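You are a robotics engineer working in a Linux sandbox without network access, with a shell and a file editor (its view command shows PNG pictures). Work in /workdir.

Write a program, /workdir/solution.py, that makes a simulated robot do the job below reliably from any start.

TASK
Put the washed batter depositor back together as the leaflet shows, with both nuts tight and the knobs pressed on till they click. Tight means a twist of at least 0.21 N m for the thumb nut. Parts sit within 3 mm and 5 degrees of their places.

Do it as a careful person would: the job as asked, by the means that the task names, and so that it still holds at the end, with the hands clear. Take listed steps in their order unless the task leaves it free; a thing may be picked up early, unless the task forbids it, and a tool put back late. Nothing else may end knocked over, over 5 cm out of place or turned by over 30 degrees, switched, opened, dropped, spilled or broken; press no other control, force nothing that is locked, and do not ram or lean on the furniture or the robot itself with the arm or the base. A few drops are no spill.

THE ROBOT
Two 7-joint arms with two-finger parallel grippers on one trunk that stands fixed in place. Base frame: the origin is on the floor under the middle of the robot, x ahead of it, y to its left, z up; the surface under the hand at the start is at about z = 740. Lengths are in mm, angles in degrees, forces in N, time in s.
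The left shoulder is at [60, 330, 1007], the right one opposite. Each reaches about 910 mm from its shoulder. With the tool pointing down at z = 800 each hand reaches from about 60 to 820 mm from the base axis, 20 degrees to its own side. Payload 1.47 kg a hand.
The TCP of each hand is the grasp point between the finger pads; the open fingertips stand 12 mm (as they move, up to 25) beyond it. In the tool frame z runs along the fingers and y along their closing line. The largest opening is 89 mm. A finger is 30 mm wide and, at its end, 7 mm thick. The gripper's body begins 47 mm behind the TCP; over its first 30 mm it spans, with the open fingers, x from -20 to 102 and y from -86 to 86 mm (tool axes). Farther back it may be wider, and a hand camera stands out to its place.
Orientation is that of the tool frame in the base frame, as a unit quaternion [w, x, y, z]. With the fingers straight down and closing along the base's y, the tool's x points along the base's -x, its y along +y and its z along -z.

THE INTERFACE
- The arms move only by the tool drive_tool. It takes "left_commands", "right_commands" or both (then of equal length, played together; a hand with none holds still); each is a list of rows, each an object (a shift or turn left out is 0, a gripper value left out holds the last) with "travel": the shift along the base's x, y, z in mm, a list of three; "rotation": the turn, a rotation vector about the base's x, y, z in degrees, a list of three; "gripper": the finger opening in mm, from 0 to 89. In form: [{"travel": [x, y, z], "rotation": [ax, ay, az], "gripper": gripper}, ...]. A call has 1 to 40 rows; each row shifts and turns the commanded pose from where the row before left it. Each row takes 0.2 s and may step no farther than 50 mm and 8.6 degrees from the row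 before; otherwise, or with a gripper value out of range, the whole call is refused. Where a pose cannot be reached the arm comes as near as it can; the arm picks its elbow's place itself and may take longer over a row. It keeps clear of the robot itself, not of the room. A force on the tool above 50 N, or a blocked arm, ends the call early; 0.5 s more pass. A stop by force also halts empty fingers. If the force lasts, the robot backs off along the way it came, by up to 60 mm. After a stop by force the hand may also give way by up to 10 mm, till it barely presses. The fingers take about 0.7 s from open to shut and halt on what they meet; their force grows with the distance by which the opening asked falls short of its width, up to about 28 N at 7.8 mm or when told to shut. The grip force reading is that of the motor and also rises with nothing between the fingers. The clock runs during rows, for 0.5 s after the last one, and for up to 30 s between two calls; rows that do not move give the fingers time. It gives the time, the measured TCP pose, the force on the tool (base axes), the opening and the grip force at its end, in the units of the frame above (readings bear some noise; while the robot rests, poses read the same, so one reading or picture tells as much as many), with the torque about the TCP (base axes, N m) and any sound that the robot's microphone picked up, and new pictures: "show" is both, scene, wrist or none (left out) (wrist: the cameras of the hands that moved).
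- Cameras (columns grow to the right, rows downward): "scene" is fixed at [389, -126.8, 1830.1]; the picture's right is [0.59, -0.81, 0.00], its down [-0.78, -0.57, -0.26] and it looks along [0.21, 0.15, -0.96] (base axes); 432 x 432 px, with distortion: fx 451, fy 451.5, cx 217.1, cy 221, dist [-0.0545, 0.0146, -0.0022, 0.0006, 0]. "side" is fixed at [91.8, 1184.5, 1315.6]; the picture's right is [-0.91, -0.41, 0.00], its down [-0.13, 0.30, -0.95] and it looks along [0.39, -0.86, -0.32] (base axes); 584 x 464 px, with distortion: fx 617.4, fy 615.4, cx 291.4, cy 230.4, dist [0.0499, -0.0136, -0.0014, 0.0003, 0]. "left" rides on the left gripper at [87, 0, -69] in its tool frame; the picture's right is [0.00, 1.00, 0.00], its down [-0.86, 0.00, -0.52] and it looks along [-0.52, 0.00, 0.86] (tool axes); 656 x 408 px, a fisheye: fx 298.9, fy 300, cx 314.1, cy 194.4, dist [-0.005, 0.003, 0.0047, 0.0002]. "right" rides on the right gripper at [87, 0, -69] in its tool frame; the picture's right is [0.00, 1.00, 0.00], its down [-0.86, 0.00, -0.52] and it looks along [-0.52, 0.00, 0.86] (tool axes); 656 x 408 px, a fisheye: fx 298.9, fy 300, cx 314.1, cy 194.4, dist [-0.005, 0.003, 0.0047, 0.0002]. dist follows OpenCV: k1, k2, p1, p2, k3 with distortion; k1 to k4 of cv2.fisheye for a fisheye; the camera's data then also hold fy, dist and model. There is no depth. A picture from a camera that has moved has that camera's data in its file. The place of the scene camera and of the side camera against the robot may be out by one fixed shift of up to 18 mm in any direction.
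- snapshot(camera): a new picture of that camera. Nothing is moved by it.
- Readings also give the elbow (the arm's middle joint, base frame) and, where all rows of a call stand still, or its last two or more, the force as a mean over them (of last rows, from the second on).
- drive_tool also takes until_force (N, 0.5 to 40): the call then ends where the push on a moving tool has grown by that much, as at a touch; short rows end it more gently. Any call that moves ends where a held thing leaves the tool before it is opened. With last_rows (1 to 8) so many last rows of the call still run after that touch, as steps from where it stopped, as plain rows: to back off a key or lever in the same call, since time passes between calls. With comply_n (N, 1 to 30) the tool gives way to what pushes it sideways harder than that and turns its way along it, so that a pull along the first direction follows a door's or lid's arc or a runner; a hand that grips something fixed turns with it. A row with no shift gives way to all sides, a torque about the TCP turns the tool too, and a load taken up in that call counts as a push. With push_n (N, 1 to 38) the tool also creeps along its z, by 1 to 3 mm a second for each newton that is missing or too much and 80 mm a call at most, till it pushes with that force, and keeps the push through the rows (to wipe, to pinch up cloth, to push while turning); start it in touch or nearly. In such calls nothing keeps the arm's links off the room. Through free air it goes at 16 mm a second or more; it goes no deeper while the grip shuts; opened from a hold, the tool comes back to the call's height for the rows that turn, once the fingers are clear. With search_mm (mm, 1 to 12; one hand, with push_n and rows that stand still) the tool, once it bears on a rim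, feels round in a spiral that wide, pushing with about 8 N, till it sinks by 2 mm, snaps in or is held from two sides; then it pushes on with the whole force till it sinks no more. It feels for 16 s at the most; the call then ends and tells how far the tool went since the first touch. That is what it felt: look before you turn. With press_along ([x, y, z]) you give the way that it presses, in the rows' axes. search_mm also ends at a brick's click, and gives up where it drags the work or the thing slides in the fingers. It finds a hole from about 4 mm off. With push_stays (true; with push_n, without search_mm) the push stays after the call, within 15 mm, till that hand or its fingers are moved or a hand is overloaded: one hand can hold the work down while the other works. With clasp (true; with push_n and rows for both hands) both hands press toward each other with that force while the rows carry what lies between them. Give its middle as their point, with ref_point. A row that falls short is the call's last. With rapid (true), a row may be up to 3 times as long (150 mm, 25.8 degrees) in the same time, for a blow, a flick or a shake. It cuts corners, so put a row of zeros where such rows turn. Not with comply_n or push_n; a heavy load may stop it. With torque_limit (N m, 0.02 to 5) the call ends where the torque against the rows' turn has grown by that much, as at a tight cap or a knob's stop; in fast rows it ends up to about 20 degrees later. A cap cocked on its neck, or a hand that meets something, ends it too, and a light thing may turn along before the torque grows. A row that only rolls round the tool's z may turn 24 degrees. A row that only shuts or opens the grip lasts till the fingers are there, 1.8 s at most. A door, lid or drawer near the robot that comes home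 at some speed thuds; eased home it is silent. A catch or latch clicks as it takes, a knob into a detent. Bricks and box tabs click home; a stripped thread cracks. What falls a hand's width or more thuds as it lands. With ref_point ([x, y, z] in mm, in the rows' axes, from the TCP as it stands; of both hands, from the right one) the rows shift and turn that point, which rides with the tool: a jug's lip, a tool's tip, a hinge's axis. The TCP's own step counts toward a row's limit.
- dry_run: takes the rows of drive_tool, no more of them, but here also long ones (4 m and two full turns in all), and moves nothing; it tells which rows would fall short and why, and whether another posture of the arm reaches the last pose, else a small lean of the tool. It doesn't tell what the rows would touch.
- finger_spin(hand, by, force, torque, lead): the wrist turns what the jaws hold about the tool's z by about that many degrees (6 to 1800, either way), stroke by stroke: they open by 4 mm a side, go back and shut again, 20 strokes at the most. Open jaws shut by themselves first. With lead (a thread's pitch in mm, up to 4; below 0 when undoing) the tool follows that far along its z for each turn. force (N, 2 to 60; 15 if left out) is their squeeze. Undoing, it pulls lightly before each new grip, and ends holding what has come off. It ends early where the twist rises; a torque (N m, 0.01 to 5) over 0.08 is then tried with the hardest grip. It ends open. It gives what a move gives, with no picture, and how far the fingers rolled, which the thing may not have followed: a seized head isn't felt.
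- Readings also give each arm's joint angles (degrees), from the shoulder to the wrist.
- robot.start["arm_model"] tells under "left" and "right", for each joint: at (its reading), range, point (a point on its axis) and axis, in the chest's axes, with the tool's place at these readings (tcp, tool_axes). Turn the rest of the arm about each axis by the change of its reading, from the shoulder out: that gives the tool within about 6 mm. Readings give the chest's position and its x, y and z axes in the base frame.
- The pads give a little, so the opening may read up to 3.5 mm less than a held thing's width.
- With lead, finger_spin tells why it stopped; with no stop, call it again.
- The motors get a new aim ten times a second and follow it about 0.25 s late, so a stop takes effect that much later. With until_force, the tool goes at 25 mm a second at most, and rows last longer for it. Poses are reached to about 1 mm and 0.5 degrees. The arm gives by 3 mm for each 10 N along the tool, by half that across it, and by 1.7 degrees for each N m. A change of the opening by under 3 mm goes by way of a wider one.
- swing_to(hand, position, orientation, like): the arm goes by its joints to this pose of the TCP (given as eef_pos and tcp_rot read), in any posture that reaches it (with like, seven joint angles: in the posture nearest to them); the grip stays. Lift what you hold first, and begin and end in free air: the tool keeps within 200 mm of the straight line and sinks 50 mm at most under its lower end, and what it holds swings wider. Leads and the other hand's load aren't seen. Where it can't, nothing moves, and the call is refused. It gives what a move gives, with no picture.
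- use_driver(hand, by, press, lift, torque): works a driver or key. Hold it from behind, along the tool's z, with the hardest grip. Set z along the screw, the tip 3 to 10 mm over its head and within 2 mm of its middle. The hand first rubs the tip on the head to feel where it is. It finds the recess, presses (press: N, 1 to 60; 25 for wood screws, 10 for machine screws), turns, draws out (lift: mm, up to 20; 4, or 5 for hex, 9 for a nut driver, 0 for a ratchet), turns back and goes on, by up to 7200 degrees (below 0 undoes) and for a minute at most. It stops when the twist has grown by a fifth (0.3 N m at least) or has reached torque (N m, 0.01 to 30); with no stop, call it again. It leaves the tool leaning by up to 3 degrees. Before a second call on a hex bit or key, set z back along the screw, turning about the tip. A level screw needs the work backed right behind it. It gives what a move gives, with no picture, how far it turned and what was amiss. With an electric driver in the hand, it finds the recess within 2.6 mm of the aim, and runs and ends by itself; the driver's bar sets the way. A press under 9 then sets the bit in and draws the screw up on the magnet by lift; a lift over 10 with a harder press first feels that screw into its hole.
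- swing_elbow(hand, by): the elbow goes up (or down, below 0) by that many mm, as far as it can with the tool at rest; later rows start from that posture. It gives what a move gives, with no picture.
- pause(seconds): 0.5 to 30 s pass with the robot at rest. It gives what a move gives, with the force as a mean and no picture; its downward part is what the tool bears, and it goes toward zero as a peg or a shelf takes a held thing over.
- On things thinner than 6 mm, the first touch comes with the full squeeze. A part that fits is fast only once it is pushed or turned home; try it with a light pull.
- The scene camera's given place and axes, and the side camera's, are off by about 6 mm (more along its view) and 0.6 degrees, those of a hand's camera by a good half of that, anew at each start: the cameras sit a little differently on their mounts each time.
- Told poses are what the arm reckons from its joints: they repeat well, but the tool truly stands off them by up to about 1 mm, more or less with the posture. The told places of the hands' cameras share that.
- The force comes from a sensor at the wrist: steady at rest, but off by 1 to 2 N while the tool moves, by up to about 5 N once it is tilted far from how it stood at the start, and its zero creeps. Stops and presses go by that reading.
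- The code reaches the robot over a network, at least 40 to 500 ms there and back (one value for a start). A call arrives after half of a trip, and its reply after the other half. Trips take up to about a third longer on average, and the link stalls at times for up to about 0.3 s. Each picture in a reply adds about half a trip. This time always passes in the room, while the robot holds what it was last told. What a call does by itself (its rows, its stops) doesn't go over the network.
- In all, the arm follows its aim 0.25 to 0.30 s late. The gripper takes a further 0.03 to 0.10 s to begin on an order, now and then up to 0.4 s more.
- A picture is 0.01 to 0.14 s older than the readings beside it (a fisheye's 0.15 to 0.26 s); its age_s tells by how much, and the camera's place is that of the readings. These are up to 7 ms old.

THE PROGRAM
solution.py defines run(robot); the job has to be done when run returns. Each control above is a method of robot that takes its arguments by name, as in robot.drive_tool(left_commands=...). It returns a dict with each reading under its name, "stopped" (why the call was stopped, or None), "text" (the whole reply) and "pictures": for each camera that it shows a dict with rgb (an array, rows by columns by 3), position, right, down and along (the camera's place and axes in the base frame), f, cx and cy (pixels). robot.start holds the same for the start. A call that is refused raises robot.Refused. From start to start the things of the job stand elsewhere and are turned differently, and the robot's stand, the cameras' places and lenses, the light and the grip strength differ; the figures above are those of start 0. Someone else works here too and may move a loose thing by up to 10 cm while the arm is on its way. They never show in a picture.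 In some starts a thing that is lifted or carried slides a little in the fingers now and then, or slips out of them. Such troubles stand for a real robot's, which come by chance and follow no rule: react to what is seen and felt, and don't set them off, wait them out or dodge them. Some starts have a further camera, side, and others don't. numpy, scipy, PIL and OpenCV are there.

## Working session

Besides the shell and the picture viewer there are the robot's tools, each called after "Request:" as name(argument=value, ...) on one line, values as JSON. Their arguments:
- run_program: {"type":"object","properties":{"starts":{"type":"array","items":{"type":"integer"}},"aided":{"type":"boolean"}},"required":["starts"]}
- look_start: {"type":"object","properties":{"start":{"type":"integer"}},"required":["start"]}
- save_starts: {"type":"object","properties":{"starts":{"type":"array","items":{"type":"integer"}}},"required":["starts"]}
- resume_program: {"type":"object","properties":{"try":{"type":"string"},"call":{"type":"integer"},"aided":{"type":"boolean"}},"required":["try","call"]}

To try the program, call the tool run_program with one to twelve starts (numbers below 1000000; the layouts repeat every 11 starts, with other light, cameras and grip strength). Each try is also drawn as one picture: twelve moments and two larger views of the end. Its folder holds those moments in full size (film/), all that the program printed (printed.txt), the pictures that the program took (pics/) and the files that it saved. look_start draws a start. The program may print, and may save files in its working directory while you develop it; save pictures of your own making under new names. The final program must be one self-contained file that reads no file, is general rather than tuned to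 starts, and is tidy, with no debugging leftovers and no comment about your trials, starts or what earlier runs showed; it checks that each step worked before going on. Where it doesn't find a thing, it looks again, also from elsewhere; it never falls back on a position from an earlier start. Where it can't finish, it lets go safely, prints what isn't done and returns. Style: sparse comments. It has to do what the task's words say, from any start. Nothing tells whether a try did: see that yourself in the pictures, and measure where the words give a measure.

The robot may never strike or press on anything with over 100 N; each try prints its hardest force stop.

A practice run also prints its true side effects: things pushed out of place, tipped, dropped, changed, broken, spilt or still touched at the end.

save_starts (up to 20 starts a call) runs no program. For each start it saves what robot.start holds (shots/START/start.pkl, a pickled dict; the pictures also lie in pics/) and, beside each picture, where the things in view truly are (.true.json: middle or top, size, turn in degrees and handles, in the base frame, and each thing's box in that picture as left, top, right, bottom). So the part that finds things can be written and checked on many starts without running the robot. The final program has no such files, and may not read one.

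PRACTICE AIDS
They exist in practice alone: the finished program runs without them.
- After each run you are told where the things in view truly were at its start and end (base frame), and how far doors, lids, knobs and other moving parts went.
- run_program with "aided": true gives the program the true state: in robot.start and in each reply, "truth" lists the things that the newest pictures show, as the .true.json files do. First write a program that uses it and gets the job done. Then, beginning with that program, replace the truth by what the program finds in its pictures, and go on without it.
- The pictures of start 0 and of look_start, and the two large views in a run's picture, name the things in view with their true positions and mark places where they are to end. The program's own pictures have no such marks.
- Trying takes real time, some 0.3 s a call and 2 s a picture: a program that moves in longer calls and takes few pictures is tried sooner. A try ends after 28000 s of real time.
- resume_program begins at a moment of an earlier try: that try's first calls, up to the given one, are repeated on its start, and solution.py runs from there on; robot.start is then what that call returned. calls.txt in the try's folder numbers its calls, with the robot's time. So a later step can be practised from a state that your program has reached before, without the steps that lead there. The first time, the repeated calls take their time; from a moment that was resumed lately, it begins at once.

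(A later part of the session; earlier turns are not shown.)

```bash
cd /workdir; ls; wc -l src/*; cat build.sh; cat dev.py
```

```text
C
L
ba.pkl
ba.py
ba2.py
ba3.py
build.sh
cam.py
dev.py
e1.py
e2.py
ik.py
lib.py
lib0.py
m.py
mont.py
off.py
ortho.py
pics
runs
shots
solution.py
src
src_old
start0
sw.py
t1.py
t2.py
t3.py
t4.py
t5.py
t6.py
t7.py
t8.py
t9.py
u1.py
u10.py
u2.py
u3.py
u4.py
u5.py
u6.py
u7.py
u8.py
u9.py
up.py
v
vert.py
w1.py
w2.py
w3.py
w4.py
w5.py
w6.py
w7.py
w8.py
x_hand.py
  253 src/a_geom.py
  264 src/b_vision.py
  200 src/c_arm.py
  239 src/d_room.py
  153 src/e_plan.py
  182 src/f_job.py
  343 src/g_job.py
 1634 total
#!/bin/bash
# build.sh [UNTIL] [run call]
cd /workdir; cat src/[a-y]_*.py dev.py > solution.py
echo "UNTIL = '$1'" >> solution.py
if [ -n "$2" ]; then echo "RESUME = ('$2', $3)" >> solution.py; else echo "RESUME = None" >> solution.py; fi
python3 -m pyflakes solution.py 2>/dev/null; python3 -c "import ast;ast.parse(open('solution.py').read())"


# ---- dev harness
import pickle as _pk, sys as _sys, traceback as _tb, time as _tm
class _Rec:
    def __init__(s, robot):
        s.r, s.start, s.Refused, s.n, s.f = robot, robot.start, robot.Refused, 0, open('rec.pkl', 'wb')
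        s.keep('start', {}, robot.start)
    def keep(s, name, kw, r):
        if isinstance(r, dict):
            r = dict(r); r['pictures'] = {c: dict(p, rgb=cv2.imencode('.png', p['rgb'], [cv2.IMWRITE_PNG_COMPRESSION, 1])[1]) for c, p in (r.get('pictures') or {}).items()}
        _pk.dump((name, kw, r), s.f); s.f.flush()
    def __getattr__(s, name):
        def call(**kw):
            s.n += 1
            try: r = getattr(s.r, name)(**kw)
            except s.Refused as e:
                s.keep(name, kw, str(e)); log('REFUSED', name, e); raise
            s.keep(name, kw, r)
            h = kw.get('hand') or ('left' if 'left_commands' in kw else 'right')
            if h + '_eef_pos' in r:
                rows = kw.get(h + '_commands') or []
                extra = [l for l in r['text'].split('\n') if l and not l.startswith(('left', 'right', 'chest', 'clock'))]
                o = {k: v for k, v in kw.items() if not k.endswith('commands') and k not in ('hand', 'position', 'orientation', 'like')}
                log('   ', name[:5], h[0], len(rows), o or '', r[h + '_eef_pos'], 'F', r[h + '_wrist_force'], 'w', r[h + '_width'], r[h + '_grasp_force'], 'E', int(r[h + '_elbow'][1]), r['stopped'] or '', extra or '')
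            return r
        return call
_LOG = [None, None]
def log(*a):
    if _LOG[0] is None: _LOG[0] = open('log.txt', 'w')
    with np.printoptions(precision=2, suppress=True, linewidth=200):
        print(_LOG[1].n if _LOG[1] else 0, *[round(float(x), 2) if isinstance(x, (float, np.floating)) else x for x in a], file=_LOG[0]); _LOG[0].flush()
def recorded(robot):
    _LOG[1] = _Rec(robot); return _LOG[1]

_STOP = [None]
def _dump(o):
    d = dict(o.__dict__)
    for k in ('robot', 'last'): d.pop(k, None)
    return d
def checkpoint(job, kind):
    import types
    arms = [{k: v for k, v in a.__dict__.items() if k not in ('robot', 'job')} for a in job.arms]
    room = {k: v for k, v in job.room.__dict__.items() if k not in ('voxels', 'parts')}
    parts = [{k: v for k, v in p.__dict__.items() if k not in ('shape', 'spec')} for p in job.room.parts]
    rest = {k: v for k, v in job.__dict__.items() if k not in ('robot', 'last', 'arms', 'room', 'views', 'load', 'busy')}
    views = [dict({k: v for k, v in w.__dict__.items()}, image=np.uint8(np.clip(w.image * 80, 0, 255))) for w in job.views]
    import gzip
    n = _LOG[1].n
    _pk.dump((arms, room, parts, rest, job.arms.index(job.busy) if job.busy else None, job.robot.start['arm_model']), gzip.open('state_%d.pkl' % n, 'wb', 1))
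    if not _STOP[0] or _STOP[0] != [id(w) for w in job.views]:
        _STOP[0] = [id(w) for w in job.views]; _pk.dump(views, gzip.open('views_%d.pkl' % n, 'wb', 1))
    log('CHECKPOINT', kind, len(job.room.open_slots(kind)), job.last['clock'])
    if UNTIL == kind: raise SystemExit
def restore(robot, run, n):
    import gzip, glob
    arms, room, parts, rest, busy, model = _pk.load(gzip.open('/workdir/runs/%s/state_%d.pkl' % (run, n)))
    job = Job.__new__(Job); job.__dict__.update(rest); job.robot = robot; job.last = robot.start; job.load = None
    robot.start.setdefault('arm_model', model)
    job.arms = tuple(Arm.__new__(Arm) for a in arms)
    for a, d in zip(job.arms, arms): a.__dict__.update(d); a.robot = robot; a.job = job
    job.room = Room(room['frame']); job.room.__dict__.update(room)
    for d in parts:
        p = Part(d['kind'], d['T']); p.__dict__.update(d); job.room.parts.append(p)
    job.busy = None if busy is None else job.arms[busy]
    k = max(m for m in (int(f.split('_')[-1][:-4]) for f in glob.glob('/workdir/runs/%s/views_*.pkl' % run)) if m <= n)
    job.views = []
    for d in _pk.load(gzip.open('/workdir/runs/%s/views_%d.pkl' % (run, k))):
        w = View.__new__(View); w.__dict__.update(d); w.image = np.float32(w.image) / 80; job.views.append(w)
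    return job
def run(robot):
    robot = recorded(robot); t0 = _tm.process_time()
    try:
        if RESUME:
            robot.n = RESUME[1]; job = restore(robot, *RESUME)
        else:
            job = Job(robot); job.survey()
        job.assemble()
    except SystemExit: log('exit')
    except Exception: log(_tb.format_exc()); print(_tb.format_exc()[-600:])
    log('cpu', _tm.process_time() - t0)
```

```bash
cd /workdir; cat src/a_geom.py src/c_arm.py
```

```text
"""Puts the batter depositor together with two arms and their wrist cameras."""
from collections import namedtuple

import cv2
import numpy as np
from scipy.spatial.transform import Rotation

UP = np.array([0.0, 0.0, 1.0])
TABLE = 740.0
ZONE = (240.0, 960.0, -720.0, 780.0)


class Trouble(Exception):
    """A move, a grip or a check did not go as it should."""


# ---------------------------------------------------------------- geometry

def unit(v):
    return v / (np.linalg.norm(v, axis=-1, keepdims=True) + 1e-12)


def wrap(angle):
    return (angle + 180.0) % 360.0 - 180.0


def pose(at=(0, 0, 0), turn=np.eye(3)):
    T = np.eye(4)
    T[:3, :3], T[:3, 3] = turn, at
    return T


def spin(vector):
    return Rotation.from_rotvec(vector, degrees=True).as_matrix()


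def turn_of(R):
    return Rotation.from_matrix(R).as_rotvec(degrees=True)


def apply(T, points):
    return np.asarray(points) @ T[:3, :3].T + T[:3, 3]


def raised(T, by):
    return pose(UP * by) @ T


def lean_of(T):
    return np.degrees(np.arccos(np.clip(T[2, 2], -1, 1)))


def tool_axes(psi, tilt):
    """Fingers down, the camera toward the bearing psi, the fingers leaning that way by tilt."""
    u = np.array([np.cos(np.radians(psi)), np.sin(np.radians(psi)), 0.0])
    c, s = np.cos(np.radians(tilt)), np.sin(np.radians(tilt))
    return np.column_stack([u * c + UP * s, [u[1], -u[0], 0.0], u * s - UP * c])


def tool_angles(T):
    return (np.degrees(np.arctan2(T[0, 1], -T[1, 1])), np.degrees(np.arctan2(T[2, 0], -T[2, 2])))


def circle(r, z, x=0.0, y=0.0, n=40):
    a = np.arange(n) * 2 * np.pi / n
    return np.column_stack([x + r * np.cos(a), y + r * np.sin(a), np.full(n, float(z))])


def lathe(*profile, y=0.0):
    return np.vstack([circle(r, z, 0.0, y) for r, z in profile])


def block(xs, ys, zs):
    return np.array([[x, y, z] for x in xs for y in ys for z in zs], float)


def slab(width, length, *zs):
    return block((-width / 2, width / 2), (-length / 2, length / 2), zs)


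class Shape:
    """Convex solids that show, listed from the bottom up, round marks on them, and solids that hardly show."""

    def __init__(self, colour, solids, marks=(), faint=(), face=None):
        self.colour, self.solids, self.marks, self.bulk = colour, solids, marks, solids + list(faint)
        self.face = face or self
        self.points, self.all_points = np.vstack(solids), np.vstack(self.bulk)
        self.middle = (self.points.min(0) + self.points.max(0)) / 2
        self.radius = np.hypot(*self.points[:, :2].T).max()
        self.height = self.all_points[:, 2].max()

    def resting(self, level, lean=0.0, bearing=0.0):
        """Its pose on a level surface, with its middle over the origin."""
        R = spin(UP * bearing) @ spin([0, lean, 0])
        return pose([*-(R @ self.middle)[:2], level - (self.all_points @ R[2]).min()], R)

    def outline(self, T, eye, count=70):
        """Points of the edges seen from the eye, with their outward normals."""
        eye = apply(np.linalg.inv(T), eye)
        w = unit(self.middle - eye)
        u = unit(np.cross(w, [0.6, 0.8, 0.01]))
        basis = np.column_stack([u, np.cross(w, u), w])

        def flat(points):
            q = (points - eye) @ basis
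            return q[:, :2] / np.maximum(q[:, 2:], 1.0)

        def hull(points):
            return points[cv2.convexHull(np.float32(flat(points) * 100), returnPoints=False).ravel()]

        loops = [hull(s) for s in self.solids]
        edges = [(i, loop, 1) for i, loop in enumerate(loops)] + [(i, hull(m), -1) for i, m in self.marks]
        sides = [np.roll(loop, -1, 0) - loop for _, loop, _ in edges]
        lengths = [np.linalg.norm(s, axis=1) for s in sides]
        step = sum(n.sum() for n in lengths) / count
        points, normals = [], []
        for (i, loop, sign), side, length in zip(edges, sides, lengths):
            ends = np.cumsum(length)
            n = max(10, int(ends[-1] / step))
            s = (np.arange(n) + 0.5) * ends[-1] / n
            k = np.searchsorted(ends, s)
            p = loop[k] + side[k] * (1 - (ends[k] - s) / length[k])[:, None]
            normal = unit(np.cross(side[k], p - eye)) * sign
            probe, seen = flat(p + normal), np.ones(n, bool)
            for j, other in enumerate(loops):
                if j > i or (j < i and self.colour and sign > 0):
                    a = flat(other)
                    d, q = np.roll(a, -1, 0) - a, probe[:, None] - a
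                    seen &= (d[:, 0] * q[..., 1] - d[:, 1] * q[..., 0]).min(1) < 0
            points.append(p[seen])
            normals.append(normal[seen])
        return apply(T, np.vstack(points)), np.vstack(normals) @ T[:3, :3].T


PITCH, STUD = 62.0, 122.0
SHELF, POST_TOP, STUD_TOP = 66.0, 125.0, 149.0
SLOTS = (-PITCH, 0.0, PITCH)
POSTS = [lathe((7.5, 6), (7.5, POST_TOP), y=y) for y in (-STUD, STUD)]
STUDS = [lathe((4, POST_TOP), (4, STUD_TOP), y=y) for y in (-STUD, STUD)]
FRAME_TOPS = [slab(90.1, 300.2, 6.9), slab(60.4, 276.3, SHELF)]
FRAME = Shape('metal', FRAME_TOPS)
FRAME_EDGES = Shape(None, FRAME_TOPS + POSTS + STUDS,
                    [(1, circle(15.4, SHELF, 0, y)) for y in SLOTS]
                    + [(0, circle(3.6, 8.5, x, y)) for x in (-36, 36) for y in (-142, 142)])
RING = lathe((17.8, 0), (18.4, 0.6), (18.4, 5.2), (17.6, 6))
KNOB = lathe((12, 0.4), (12, 17.3), (8, 21))
SHAFT = lathe((7.5, 16), (7.5, 85))
PLATE_HOLES = [(0, circle(19.65, 8, 0, y)) for y in SLOTS]
SHAPES = {
    'nozzle': Shape('teal', [lathe((5, 0), (15, 20), (15, 28)), lathe((22.9, 28), (22.9, 42.8), (21, 44))],
                    face=Shape(None, [lathe((23.2, 27.8), (23.2, 43.5), (20.8, 44))],
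                               [(0, circle(19.6, 41.6)), (0, circle(7.8, 30.4))])),
    'ring': Shape('red', [RING], face=Shape(None, [RING], [(0, circle(7.8, 5.9))])),
    'barrel': Shape('white', [lathe((23, 45), (23, 50))], faint=[lathe((19, 0), (19, 64))],
                    face=Shape(None, [lathe((23.2, 43.7), (23.2, 50))])),
    'plate': Shape('metal', [slab(54, 276, 8.0)], PLATE_HOLES, [slab(54, 276, 0.0)],
                   Shape(None, [slab(54, 276, 0.0, 8.0)], PLATE_HOLES + [(0, circle(4.6, 8, 0, y)) for y in (-STUD, STUD)])),
    'nut': Shape('yellow', [lathe((8, 0), (8, 6)), lathe((13.6, 6.5), (13.6, 18))],
                 face=Shape(None, [circle(13.6, 17.9)], [(0, circle(4, 17.9))])),
    'piston': Shape('white', [lathe((15.5, 13), (15.5, 16)), SHAFT], faint=[lathe((15.5, 0), (15.5, 13)), lathe((4, 85), (4, 105))],
                    face=Shape(None, [lathe((15.4, 13.8), (15.4, 16.3)), SHAFT, lathe((4, 85), (4, 104.3)), circle(2.8, 104.8)])),
    'bar': Shape('dark', [slab(24, 160, 0.0, 8.0)],
                 face=Shape(None, [slab(24, 160, 0.0, 8.0)], [(0, circle(4.5, 8, 0, y)) for y in SLOTS])),
    'knob': Shape('red', [KNOB], face=Shape(None, [KNOB])),
}

GLASS = Shape(None, [lathe((19, 0), (19, 43)), lathe((23.2, 43.7), (23.2, 50))])
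IN_PLACE = {'ring': Shape(None, [circle(7.8, 5.9)]),
            'piston': Shape(None, [lathe((7.5, 66), (7.5, 85)), lathe((4, 85), (4, 104.3)), circle(2.8, 104.8)])}

# width, grip: the part's width and height where it is gripped; floor: what the fingers stay above; depth: most pad
# beyond the grip; tilt: most lean of the tool when fitting; seat: the part's height on the frame; entry: length of
# the fit; slots: its places along the frame; leans: how it may lie once it has fallen
Spec = namedtuple('Spec', 'width grip floor depth tilt seat entry slots leans')
SPECS = {
    'nozzle': Spec(46, 38.0, 28, 8, 62, 38.0, 28, SLOTS, (59, 180)),
    'ring': Spec(37, 4.5, 0, 3, 13, 69.0, 13, SLOTS, ()),
    'barrel': Spec(38, 58.0, 50, 7, 36, 75.0, 7, SLOTS, (85, 180)),
    'plate': Spec(54, 4.0, -9, 7, 36, 125.0, 24, (0.0,), ()),
    'nut': Spec(28, 12.0, 3, 7, 0, 133.0, 16, (-STUD, STUD), (49, 90, 180)),
    'piston': Spec(15, 78.0, 65, 11, 42, 75.0, 64, SLOTS, (96,)),
    'bar': Spec(24, 4.0, -9, 7, 36, 160.0, 20, (0.0,), ()),
    'knob': Spec(24, 12.0, 1, 9, 36, 168.0, 12, SLOTS, (90, 180)),
}
FALLEN_GRIPS = {'nozzle': (46, 36.0), 'barrel': (46, 47.0), 'nut': (28, 12.0), 'piston': (15, 72.0), 'knob': (24, 10.0)}
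FLAT = ('plate', 'bar')
BARE = {'plate': block((-18, 0, 18), (-105, -92, -31, 31, 92, 105), [8]), 'bar': block((-7, 0, 7), (-73, -45, -18, 18, 45, 73), [8])}
REST_TOP = 16.0


# ---------------------------------------------------------------- the gripper

CAMERA_MOUNT = pose((86.7, -0.1, -69.56), np.array([[0, -0.8558, -0.5173], [1, 0, 0], [0, -0.5173, 0.8558]]))


def fingertip(width):
    """How far the fingertips stand beyond the TCP at this opening."""
    return np.sqrt(55.0 ** 2 - (35.465 - (88.8 - width) / 2) ** 2) - 30.0


def gripper_boxes(width):
    """The fingers' boxes and the body's boxes in the tool frame, as (x, y, z) ranges."""
    y, z = width / 2, fingertip(width)
    finger = [((-15.3, 15.3), (y, y + 7.5), (z - 38, z)),
              ((-9, 9), (y + 7, y + 14.5), (z - 38, z - 9)),
              ((-15, 15), (y, y + 22), (z - 50, z - 36)),
              ((-15, 15), (y + 8, min(y + 51, 87)), (-66, z - 47))]
    fingers = finger + [(xs, (-ys[1], -ys[0]), zs) for xs, ys, zs in finger]
    body = [((-24, 27), (-50, 50), (-100, -49)), ((-38, 38), (-52, 52), (-150, -100)), ((-61, -30), (-17, 17), (-122, -82)),
            ((72, 111), (-15, 15), (-96, -56)), ((30, 80), (-9, 9), (-130, -78)), ((-46, 46), (-54, 54), (-290, -150))]
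    return fingers, body


def skin(box, step):
    """Points spread over the faces of a box."""
    ticks = [np.linspace(a, b, int(np.ceil((b - a) / step)) + 1) for a, b in box]
    points = np.stack(np.meshgrid(*ticks), -1).reshape(-1, 3)
    return points[(np.isclose(points, points.min(0)) | np.isclose(points, points.max(0))).any(1)]


FINGER_LINES = [((-15.2, 0.4, -33), (-15.2, 0.4, -5), (0, -1, 0), 12),
                ((-11, 0.4, -0.7), (11, 0.4, -0.7), (0, -1, 0), 12),
                ((15.0, 3, -1.3), (15.0, 6, -1.3), (0, 0, 1), 4),
                ((15.45, 7.3, -2), (15.45, 7.3, -9), (0, 1, 0), 5),
                ((7.5, 14.3, -15), (7.5, 14.3, -27), (0, 1, 0), 7)]


def finger_edges(width):
    """The fingers' edges that the hand's own camera sees, with their outward normals."""
    tip = np.array([0, width / 2 - 0.004 * (88.8 - width), fingertip(width)])
    points, normals = [], []
    for mirror in (np.array([1, 1, 1.0]), np.array([1, -1, 1.0])):
        for a, b, out, n in FINGER_LINES:
            p = (np.linspace(a, b, n) + tip) * mirror
            normal = unit(np.cross(p[-1] - p[0], p - CAMERA_MOUNT[:3, 3]))
            points.append(p)
            normals.append(normal * np.sign(normal @ (out * mirror))[:, None])
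    return np.vstack(points), np.vstack(normals)


def hold(kind, width, height, tilt, limits):
    """The tool's pose in a part's frame for a grip at this tilt, with as much pad on the part as the limits allow.

    Each limit is the tool's tilt over a surface and the grip's height above that surface."""
    side, depth = np.meshgrid(np.arange(-14, 14.1, 0.5), np.arange(0.5, SPECS[kind].depth + 0.1, 0.5))
    worth = np.minimum(15.3 - abs(side), 10) * depth - 0.01 * abs(side)
    for angle, room in limits:
        t = np.radians(angle)
        worth *= 15.3 * abs(np.sin(t)) + side * np.sin(t) + depth * np.cos(t) < room - 1.49
    if not worth.any():
        return None
    R, k = tool_axes(90 if kind in FLAT else 0, tilt), worth.argmax()
    return pose(UP * height - R @ [side.flat[k], 0, fingertip(width) - depth.flat[k]], R)


# ---------------------------------------------------------------- moving

REACH = 641.0


class Arm:
    """One arm: its kinematics, its moves and its camera."""

    def __init__(self, job, side):
        self.job, self.robot, self.side = job, job.robot, side
        self.sign = 1 if side == 'left' else -1
        model, chest = job.robot.start['arm_model'][side], np.array(job.robot.start['chest position'])
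        self.zero, self.limits = np.array(model['at']), np.array(model['range'])
        self.pivots, self.axes = np.array(model['point']) + chest, unit(np.array(model['axis']))
        self.home = pose(np.array(model['tcp']) + chest, np.array(model['tool_axes']).T)
        self.shoulder = self.pivots[0]
        self.rest = pose((470, self.sign * 330, 1090), tool_axes(0, 0))
        self.fix, self.frame, self.opening, self.parked, self.clicked = np.eye(4), None, 89.0, False, False
        self.elbow_limit = self.sign * self.reading('elbow')[1]

    def reading(self, name):
        return np.array(self.job.last[f'{self.side}_{name}'], float)

    @property
    def tool(self):
        return pose(self.reading('eef_pos'), Rotation.from_quat(np.roll(self.reading('tcp_rot'), -1)).as_matrix())

    @property
    def width(self):
        return float(self.reading('width'))

    def forward(self, joints):
        T, pivots, axes = np.eye(4), [], []
        for pivot, axis, R in zip(self.pivots, self.axes, spin(self.axes * (joints - self.zero)[:, None])):
            pivots.append(apply(T, pivot))
            axes.append(T[:3, :3] @ axis)
            T = T @ pose(pivot - R @ pivot, R)
        return T @ self.home, np.array(pivots), np.array(axes)

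    def solve(self, joints, goal, swivel=0.0):
        """The joints nearest to these for a pose, the elbow swung by swivel, and the joints' places."""
        for i in range(5):
            T, pivots, axes = self.forward(joints)
            miss = np.r_[(goal - T)[:3, 3] / 1000, np.radians(turn_of(goal[:3, :3] @ T[:3, :3].T))]
            if i and np.linalg.norm(miss) < 5e-4:
                return joints, pivots
            J = np.vstack([np.cross(axes, (T[:3, 3] - pivots) / 1000).T, axes.T])
            joints = joints + np.degrees(J.T @ np.linalg.solve(J @ J.T + 1e-5 * np.eye(6), miss))
            if swivel and not i:
                null = np.linalg.svd(J)[2][-1]
                moved = self.swivel(self.forward(joints + null)[1]) - self.swivel(self.forward(joints)[1])
                joints = joints + null * np.clip(swivel / moved, -12, 12)
        return None, None

    def swivel(self, pivots):
        """How far the elbow is swung from its highest place toward the robot's middle."""
        line, elbow = unit(pivots[5] - pivots[0]), pivots[3] - pivots[0]
        up = unit(UP - line[2] * line)
        return -self.sign * np.degrees(np.arctan2(elbow @ np.cross(up, line), elbow @ up))

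    def reaches(self, tools):
        """For an array of tool poses: the wrist's distance, its bearing and the places of wrist and elbow."""
        z = tools[..., :3, 2]
        flange = tools[..., :3, 3] - 247 * z - self.shoulder
        wrist = flange - 76 * unit(flange - (flange * z).sum(-1, keepdims=True) * z)
        far, line = np.linalg.norm(wrist, axis=-1), unit(wrist)
        along = np.clip((far ** 2 + 298 ** 2 - 351 ** 2) / (2 * far), -298, 298)[..., None]
        elbow = line * along + unit(UP - line[..., 2:] * line) * np.sqrt(298 ** 2 - along ** 2)
        return far, np.degrees(np.arctan2(flange[..., 1], flange[..., 0])), wrist + self.shoulder, elbow + self.shoulder

    def drawn_in(self, T):
        """The pose, moved toward the shoulder if it is out of reach."""
        beyond = self.reaches(T)[0] - REACH
        return pose(unit((self.shoulder - T[:3, 3]) * [1, 1, 0]) * 1.1 * beyond) @ T if beyond > 0 else T

    def sweep(self, keys, step=40.0):
        """Tool poses, one for each row, from the first key through the others."""
        poses, roll = [], self.sign * self.reading('joint angles')[6]
        for a, b in zip(keys, keys[1:]):
            ends = []
            for T, guess in ((a, roll), (b, 0.0)):
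                psi, tilt = tool_angles(T)
                near = self.reaches(T)[1] + guess
                ends.append(np.r_[T[:3, 3], near + wrap(psi - near), tilt, turn_of(tool_axes(psi, tilt).T @ T[:3, :3])])
            change, roll = ends[1] - ends[0], ends[1][3] - self.reaches(b)[1]
            size = max(np.linalg.norm(change[:3]) / step, (np.hypot(*change[3:5]) + np.linalg.norm(change[5:])) / 8)
            pace = np.minimum(1, np.minimum(np.arange(int(size) + 2), np.arange(int(size) + 2)[::-1]) + 0.5)
            for u in np.cumsum(pace) / pace.sum():
                x = ends[0] + change * u
                poses.append(self.drawn_in(pose(x[:3], tool_axes(x[3], x[4]) @ spin(x[5:]))))
            poses.append(poses[-1])
        return poses

    def can(self, keys):
        """Whether the joints allow this way, with the elbow kept up."""
        joints = self.reading('joint angles')
        pivots = self.forward(joints)[1]
        for T in self.sweep(keys, 60):
            joints, pivots = self.solve(joints, T, np.clip(10 - self.swivel(pivots), -8, 8))
            if joints is None or self.strained(joints):
                return False
        return True

    def drive(self, rows, **options):
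        self.parked = False
        self.job.last = self.robot.drive_tool(**{self.side + '_commands': rows}, **options)
        self.clicked |= any(word in self.job.last['text'] for word in ('snap', 'click'))
        if self.job.load and 'left the tool' in (self.job.last['stopped'] or ''):
            raise Trouble('it slipped from the fingers')
        return self.job.last['stopped']

    def run(self, poses, **options):
        """Plays poses as rows from where the tool stands. Tells why it stopped early, if it did."""
        chain = [self.tool] + list(poses)
        rows = [dict(travel=(b - a)[:3, 3].tolist(), rotation=turn_of(b[:3, :3] @ a[:3, :3].T).tolist())
                for a, b in zip(chain, chain[1:])]
        for i in range(0, len(rows), 40):
            if self.drive(rows[i:i + 40], **options):
                return self.job.last['stopped']

    def shift(self, by, step=25.0, **options):
        n = int(np.ceil(np.linalg.norm(by) / step + 1e-6))
        for i in range(0, n, 40):
            if self.drive([dict(travel=(np.array(by) / n).tolist())] * min(40, n - i), **options):
                return self.job.last['stopped']

    def settle(self, goal, within=0.3):
        """Nudges the tool till it reads as the goal."""
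        force = self.reading('wrist_force')
        for i in range(9):
            T, slack = self.tool, within + 0.06 * i
            shift, turn = (goal - T)[:3, 3], turn_of(goal[:3, :3] @ T[:3, :3].T)
            if np.linalg.norm(shift * [1, 1, 0.4]) < slack and np.linalg.norm(turn) < 0.7 * slack:
                return
            if np.linalg.norm(shift) > 15 or np.linalg.norm(turn) > 5:
                raise Trouble('the arm fell short')
            stopped = self.drive([dict(travel=shift.tolist(), rotation=turn.tolist()), {}])
            if stopped or np.linalg.norm(self.reading('wrist_force') - force) > 8:
                raise Trouble('the hand met something')

    def grip(self, opening):
        self.opening = float(np.clip(opening, 0, 89))
        self.drive([dict(gripper=self.opening)])

    def look(self):
        self.drive([{}, {}], show='wrist')
        return View(self.job.last['pictures'][self.side], self.width, self.fix)

    def swing(self, aim=10.0):
        """Swings the elbow to just inside its highest place, with the tool at rest."""
        for _ in range(4):
            joints = self.reading('joint angles')
            goal, pivots, _ = self.forward(joints)
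            start = self.swivel(pivots)
            if abs(aim - start) < 5:
                return
            for _ in range(12):
                after, places = self.solve(joints, goal, start + np.clip(aim - start, -22, 22) - self.swivel(pivots))
                if after is None or self.strained(after):
                    break
                joints, pivots = after, places
            if abs(self.swivel(pivots) - start) < 2:
                return
            try:
                self.job.last = self.robot.swing_to(hand=self.side, position=self.reading('eef_pos').tolist(),
                                                    orientation=self.reading('tcp_rot').tolist(), like=joints.tolist())
            except self.robot.Refused:
                self.job.last = self.robot.swing_elbow(hand=self.side, by=100)
                return

    def strained(self, joints):
        return (abs(joints - self.limits.mean(1)) > np.ptp(self.limits, axis=1) / 2 - 3).any()

    def glide(self, goal):
        if np.abs(self.tool - goal).max() > 1.5 or np.abs(self.tool - goal)[:3, :3].max() > 0.03:
            if self.run(self.sweep([self.tool, goal])):
                raise Trouble(self.job.last['stopped'])

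    def cross(self, goal):
        """Glides to the goal, and stops on the way to swing the elbow up where it strays."""
        poses, stuck = self.sweep([self.tool, goal]), False
        while poses:
            joints, n = self.reading('joint angles'), 0
            for T in poses:
                joints, pivots = self.solve(joints, T)
                if joints is None or self.strained(joints) or self.sign * pivots[3, 1] > self.elbow_limit + 8:
                    break
                if n > 1 and not -30 < self.swivel(pivots) < 50:
                    break
                n += 1
            if n == 0 and stuck:
                raise Trouble('the arm cannot go that way')
            if n and self.run(poses[:n]):
                raise Trouble(self.job.last['stopped'])
            poses, stuck = poses[n:], n == 0
            swivel = self.swivel(self.forward(self.reading('joint angles'))[1])
            if poses or not -12 < swivel < 32:
                self.swing(30 if stuck and swivel > 4 else 10)
```

```bash
cd /workdir; cat src/b_vision.py
```

```text
# ---------------------------------------------------------------- seeing

def ramp(value, low, high):
    return np.clip((value - low) / (high - low), 0, 1)


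def sample(image, uv, how=cv2.INTER_LINEAR):
    flat = np.float32(uv).reshape(-1, 1, 2)
    out = [cv2.remap(image, flat[i:i + 30000], None, how) for i in range(0, len(flat), 30000)]
    return np.concatenate(out).reshape(uv.shape[:-1] + image.shape[2:])


class View:
    """One picture of a hand's camera, with its colours sorted."""

    def __init__(self, picture, width, fix=np.eye(4)):
        u, _, vt = np.linalg.svd(np.column_stack([picture[k] for k in ('right', 'down', 'along')]))
        self.told = pose(picture['position'], u @ vt)
        self.tool = self.told @ np.linalg.inv(CAMERA_MOUNT)
        self.focal = np.array([picture['f'], picture.get('fy', picture['f'])])
        self.centre = np.array([picture['cx'], picture['cy']])
        self.dist, self.width = picture['dist'], width
        self.mount(fix)
        self.sort_colours(picture['rgb'])
        self.mask_hand()

    def mount(self, fix):
        self.camera = self.told @ fix
        self.eye = self.camera[:3, 3]

    def project(self, points):
        q = (points - self.eye) @ self.camera[:3, :3]
        r = np.hypot(q[..., 0], q[..., 1]) + 1e-9
        t = np.minimum(np.arctan2(r, q[..., 2]), 1.5)
        k, t2 = self.dist, t * t
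        bent = t * (1 + t2 * (k[0] + t2 * (k[1] + t2 * (k[2] + t2 * k[3]))))
        return q[..., :2] * (bent / r)[..., None] * self.focal + self.centre

    def pixel(self, point):
        """The size in mm of a pixel at this point."""
        return np.linalg.norm(point - self.eye) / self.focal[0]

    def sort_colours(self, rgb):
        image = cv2.GaussianBlur(np.float32(rgb), (0, 0), 0.7)
        few = image[::4, ::4].reshape(-1, 3)
        blue = few[(few[:, 2] > 1.25 * few[:, 0]) & (few[:, 2] > 1.08 * few[:, 1]) & (few[:, 2] > 25)]
        mat = np.median(blue, 0) if len(blue) > 200 else np.array([80.0, 105.0, 135.0])
        self.image = np.float32(image / mat * [0.6, 0.78, 1.0])
        r, g, b = np.moveaxis(self.image + 0.02, 2, 0)
        red = ramp(1 - g / r, 0.3, 0.5) * ramp(1 - b / r, 0.2, 0.4) * ramp(r, 0.2, 0.3)
        yellow = ramp(1 - b / g, 0.3, 0.5) * ramp(r / g, 0.9, 1.05) * (1 - red) * ramp(r, 0.15, 0.25)
        teal = ramp(1 - r / g, 0.3, 0.48) * ramp(g / b, 0.78, 0.88) * ramp(g, 0.08, 0.13)
        grey = ramp(r / b, 0.7, 0.9) * (1 - red) * (1 - yellow)
        maps = dict(red=red, yellow=yellow, teal=teal, white=grey * ramp(r, 0.55, 0.9), metal=grey * ramp(r, 0.5, 0.75),
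                    dark=ramp(r, 0.5, 0.3) * ramp(r / b, 0.65, 0.85) * (1 - red),
                    mat=ramp(r / b, 0.86, 0.76) * ramp(g / b, 0.95, 0.88) * (1 - teal) * ramp(b, 0.2, 0.3))
        self.maps = {name: np.uint8(share * 255) for name, share in maps.items()}

    def mask_hand(self):
        rows, cols = np.indices(self.image.shape[:2])
        clear = np.uint8(np.hypot(cols - self.centre[0], rows - self.centre[1]) < 1.04 * self.focal[0])
        clear[:3], clear[-3:] = 0, 0
        fingers, body = gripper_boxes(self.width)
        for box in fingers + body[:1]:
            outline = cv2.convexHull(np.int32(self.project(apply(self.tool, skin(box, 12)))))
            cv2.fillConvexPoly(clear, outline, 0)
        self.clear = cv2.erode(clear, np.ones((5, 5), np.uint8))

    def shows(self, points):
        return sample(self.clear, self.project(points)) > 0

    def has(self, colour, points):
        uv = self.project(points)
        return sample(self.maps[colour], uv) / 255 * sample(self.clear, uv)

    def edges(self, points, normals, reach, colour=None):
        """Pixels and normals of the points, how far out the nearest edges lie, and which were found."""
        uv = self.project(points)
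        along = unit(self.project(points + 0.1 * np.cross(normals, unit(points - self.eye))) - uv)
        n = np.column_stack([along[:, 1], -along[:, 0]])
        n *= np.sign(((self.project(points + 0.1 * normals) - uv) * n).sum(1))[:, None]
        s = np.arange(-np.ceil(reach) - 2, np.ceil(reach) + 2.1, 0.5)
        at = (uv[:, None, None] + s[:, None, None] * n[:, None, None]
              + np.arange(-1, 2)[:, None] * along[:, None, None])
        profile = sample(self.image, at, cv2.INTER_CUBIC).mean(2)
        change = np.linalg.norm(profile[:, 5:-3] - profile[:, 3:-5], axis=2)
        if colour:
            share = sample(self.maps[colour], at).mean(2) / 255
            change = np.sqrt(change) * np.maximum(share[:, 1:-7] - share[:, 7:-1], 0)
        peak = np.ones(change.shape, bool)
        peak[:, 1:] &= change[:, 1:] >= change[:, :-1]
        peak[:, :-1] &= change[:, :-1] >= change[:, 1:]
        k = np.argmax(change * peak * np.exp(-0.5 * (s[4:-4] / reach) ** 2), axis=1)
        each = np.arange(len(k))
        window = profile[each[:, None], k[:, None] + np.arange(9)]
        step = window[:, 0] - window[:, -1]
        mix = ((window - window[:, -1:]) * step[:, None]).sum(2) / ((step ** 2).sum(1)[:, None] + 1e-9)
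        off = s[k] + 0.5 * (np.clip(mix, 0, 1).sum(1) - 0.5)
        found = (change[each, k] > (0.08 if colour else 0.04)) & (np.linalg.norm(step, axis=1) > 0.08)
        return uv, n, off, found


SLIDE = np.eye(6)[:2]
SLIDE_AND_TURN = np.eye(6)[[0, 1, 5]]
FREE = np.eye(6)[:5]


def fit(shape, T, views, moves=SLIDE, reaches=(4, 2, 1, 0.7), stiff=0.02):
    """Moves the pose till the outline lies on the pictures' edges. Gives it and the share that does."""
    total, match = np.zeros(len(moves)), 0.0
    for reach in reaches:
        middle = apply(T, shape.middle)
        rows, offs, seen = [], [], 0
        for view in views:
            points, normals = shape.outline(T, view.eye, 90 + int(shape.radius))
            shown = view.shows(points)
            seen += max(shown.sum(), 0.5 * len(points))
            if shown.sum() < 8:
                continue
            points, normals, size = points[shown], normals[shown], view.pixel(middle)
            uv, n, off, found = view.edges(points, normals, max(1.5, reach / size), shape.colour)
            speed = moves[:, None, :3] + np.cross(np.radians(moves[:, None, 3:]), points - middle)
            slope = ((view.project(points + 0.05 * speed) - uv) * n).sum(2).T / 0.05
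            scale = max(0.6, reach / size / 3)
            rows.append(slope[found] / scale)
            offs.append(off[found] / scale)
        if not rows:
            return T, 0.0
        A, off, x = np.vstack(rows), np.concatenate(offs), np.zeros(len(moves))
        for _ in range(5):
            # blur makes a coloured thing look a little smaller
            b = off - (np.clip(np.median(off - A @ x), -1.7, 0) if shape.colour and len(off) else 0)
            w = 1 / (1 + (b - A @ x) ** 2)
            x = np.linalg.solve((A.T * w) @ A + np.eye(len(x)) * stiff, (A.T * w) @ b - stiff * total)
        total += x
        twist = x @ moves
        T = pose(middle + twist[:3], spin(twist[3:])) @ pose(-middle) @ T
        match = (abs(b - A @ x) < 1.3).sum() / seen
    return T, match


def search(view, shape, rest, zone, least=0.4):
    """Places where the shape, lying as in the pose rest, shows in its colour: (score, pose), best first."""
    hits, tile = [], 60.0
    ticks = np.arange(-tile / 2, tile / 2, 2.5 if shape.radius < 50 else 4.0)
    grid = block(ticks, ticks, [0.0])
    probes = apply(rest, shape.middle + 0.8 * (shape.points[::7] - shape.middle))
    tiles = block(np.arange(zone[0], zone[1], tile) + tile / 2, np.arange(zone[2], zone[3], tile) + tile / 2, [0.0])
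    coarse = block(ticks[1::4], ticks[1::4], [0.0])
    worth = view.has(shape.colour, tiles[:, None, None] + coarse[:, None] + probes).mean(2).max(1) > 0.25
    for centre in tiles[worth]:
        size = view.pixel(centre + rest[:3, 3])
        if size > 0.09 * shape.radius + 0.7:
            continue
        points, normals = shape.outline(pose(centre) @ rest, view.eye, 36 + int(shape.radius / 3))
        margin = max(1.8 + shape.radius / 60, 1.4 * size)
        inner, outer = points - margin * normals, points + margin * normals
        near = grid[view.has(shape.colour, grid[:, None] + inner[::5]).mean(1) > least]
        if len(near):
            weight = np.exp(8 * (normals @ normals.T - 1)).sum(1) ** -0.7
            score = (view.has(shape.colour, near[:, None] + inner)
                     * (1 - view.has(shape.colour, near[:, None] + outer))) @ weight / weight.sum()
            hits += [(s, centre + p) for s, p in zip(score, near) if s > least]
    best = []
    for s, p in sorted(hits, key=lambda hit: -hit[0]):
        if all(np.linalg.norm(p - q) > 15 for _, q in best):
            best.append((s, p))
    return [(s, pose(p) @ rest) for s, p in best]


def search_flat(view, shape, level, barred):
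    """Likely poses of a flat part that lies at this level under the camera, from the edges in a straightened picture."""
    ticks = np.arange(-330, 330, 2.0)
    plane = block(ticks, ticks, [0.0]).reshape(len(ticks), -1, 3) + [*view.eye[:2], level + shape.height]
    uv = view.project(plane)
    top = cv2.GaussianBlur(sample(view.image, uv), (0, 0), 0.8)
    usable = cv2.erode(sample(view.clear, uv) * ~barred(plane), np.ones((5, 5), np.uint8))
    gx, gy = np.gradient(top, axis=(0, 1))
    slopes = [np.linalg.norm(gx * np.cos(a) + gy * np.sin(a), axis=2) for a in np.arange(12) * np.pi / 12]
    edges = [np.pad(cv2.dilate(np.uint16(40 * ramp(slopes[k] - 2 * slopes[k - 6], 0.004, 0.025)) * usable, np.ones((2, 2))), 80)
             for k in range(12)]
    hits = []
    for yaw in range(0, 180, 3):
        T = pose(turn=spin(UP * yaw))
        points, normals = shape.face.outline(T, UP * 1e4, 70)
        ways = np.rint(np.arctan2(normals[:, 1], normals[:, 0]) * 12 / np.pi).astype(int) % 12
        score = sum(edges[k][i:i + len(ticks), j:j + len(ticks)] for (i, j), k in zip(np.rint(points[:, :2] / 2).astype(int) + 80, ways))
        k = np.unravel_index(score.argmax(), score.shape)
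        hits.append((score[k] / 40 / len(points), pose(plane[k] - UP * shape.height) @ T))
    best = []
    for score, T in sorted(hits, key=lambda hit: -hit[0]):
        if score > 0.3 and all(np.linalg.norm((T - other)[:3, 3]) > 12 for other in best):
            best.append(T)
    return best[:4]


def mount_fix(x):
    return pose(x[:3], spin(x[3:6]))


def camera_shift(finger_views):
    """A first guess of the camera's place on the hand, from where the dark fingers show."""
    shifts = block(np.arange(-7.5, 7.6, 0.75), np.arange(-7.5, 7.6, 0.75), np.arange(-18, 18.1, 1.0))
    score = np.zeros(len(shifts))
    for view in finger_views:
        view.mount(np.eye(4))
        points, normals = finger_edges(view.width)
        points, normals = apply(view.tool, points[::2]), normals[::2] @ view.tool[:3, :3].T
        moved = points - (shifts @ view.told[:3, :3].T)[:, None]
        inner, outer = (sample(view.maps['mat'], view.project(moved + d * normals)) / 255 for d in (-0.8, 0.8))
        score += (outer * (1 - inner)).sum(1)
    return shifts[np.argmax(score)]


def calibrate(frame, frame_views, finger_views):
    """How the camera sits on the hand and where the frame stands for this arm, and the share of edges that agree."""
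    def placed(x):
        return pose(frame[:3, 3] + x[7:10], spin(UP * x[10]) @ frame[:3, :3])

    def sightings(x, reach, finger_reach):
        found = []
        for view in finger_views:
            view.mount(mount_fix(x))
            points, normals = finger_edges(view.width)
            points, normals = apply(view.tool, points), normals @ view.tool[:3, :3].T
            uv, n, off, ok = view.edges(points, normals, finger_reach)
            found.append((view, None, points[ok], (uv + off[:, None] * n)[ok], n[ok]))
        for i, view in enumerate(frame_views if reach else ()):
            view.mount(mount_fix(x))
            T = pose(x[11 + 3 * i:14 + 3 * i]) @ placed(x)
            points, normals = FRAME_EDGES.outline(T, view.eye, 420)
            uv, n, off, ok = view.edges(points, normals, reach)
            local = apply(np.linalg.inv(T), points)
            ok &= view.shows(points) & (np.hypot(local[:, 0], abs(local[:, 1]) - STUD) > 9)
            found.append((view, i, local[ok], (uv + off[:, None] * n)[ok], n[ok]))
        return found

    def errors(x, found):
        out, fix, T = [], mount_fix(x), placed(x)
        for view, i, points, uv, n in found:
            view.mount(fix)
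            points = points if i is None else apply(T, points) + x[11 + 3 * i:14 + 3 * i]
            out.append(((view.project(points) - uv) * n).sum(1) + (x[6] if i is None else 0))
        return np.concatenate(out)

    x = np.zeros(11 + 3 * len(frame_views))
    x[:3] = camera_shift(finger_views)
    for reach, finger_reach in ((0, 4), (10, 4), (6, 4), (4, 3), (3, 3), (2, 2), (2, 2)):
        found, soft = sightings(x, reach, finger_reach), max(0.4, (reach or finger_reach) / 5)
        prior = np.r_[[0.02] * 3, [0.2 if reach else 100] * 3, 2, 0.01, 0.01, 5, 0.01, [3] * (len(x) - 11)]

        e, step = errors(x, found), np.zeros(len(x))
        A = np.column_stack([(errors(x + d, found) - e) / 0.01 for d in np.eye(len(x)) * 0.01])
        for _ in range(12):
            w = 1 / (1 + ((e + A @ step) / soft) ** 2)
            step = -np.linalg.solve((A.T * w) @ A + np.diag(prior ** 2), (A.T * w) @ e + prior ** 2 * x)
        x = x + step
    agree = np.mean(abs(errors(x, found)) < 0.7)
    for view in frame_views + finger_views:
        view.mount(mount_fix(x))
        view.mask_hand()
    return mount_fix(x), placed(x), agree
```

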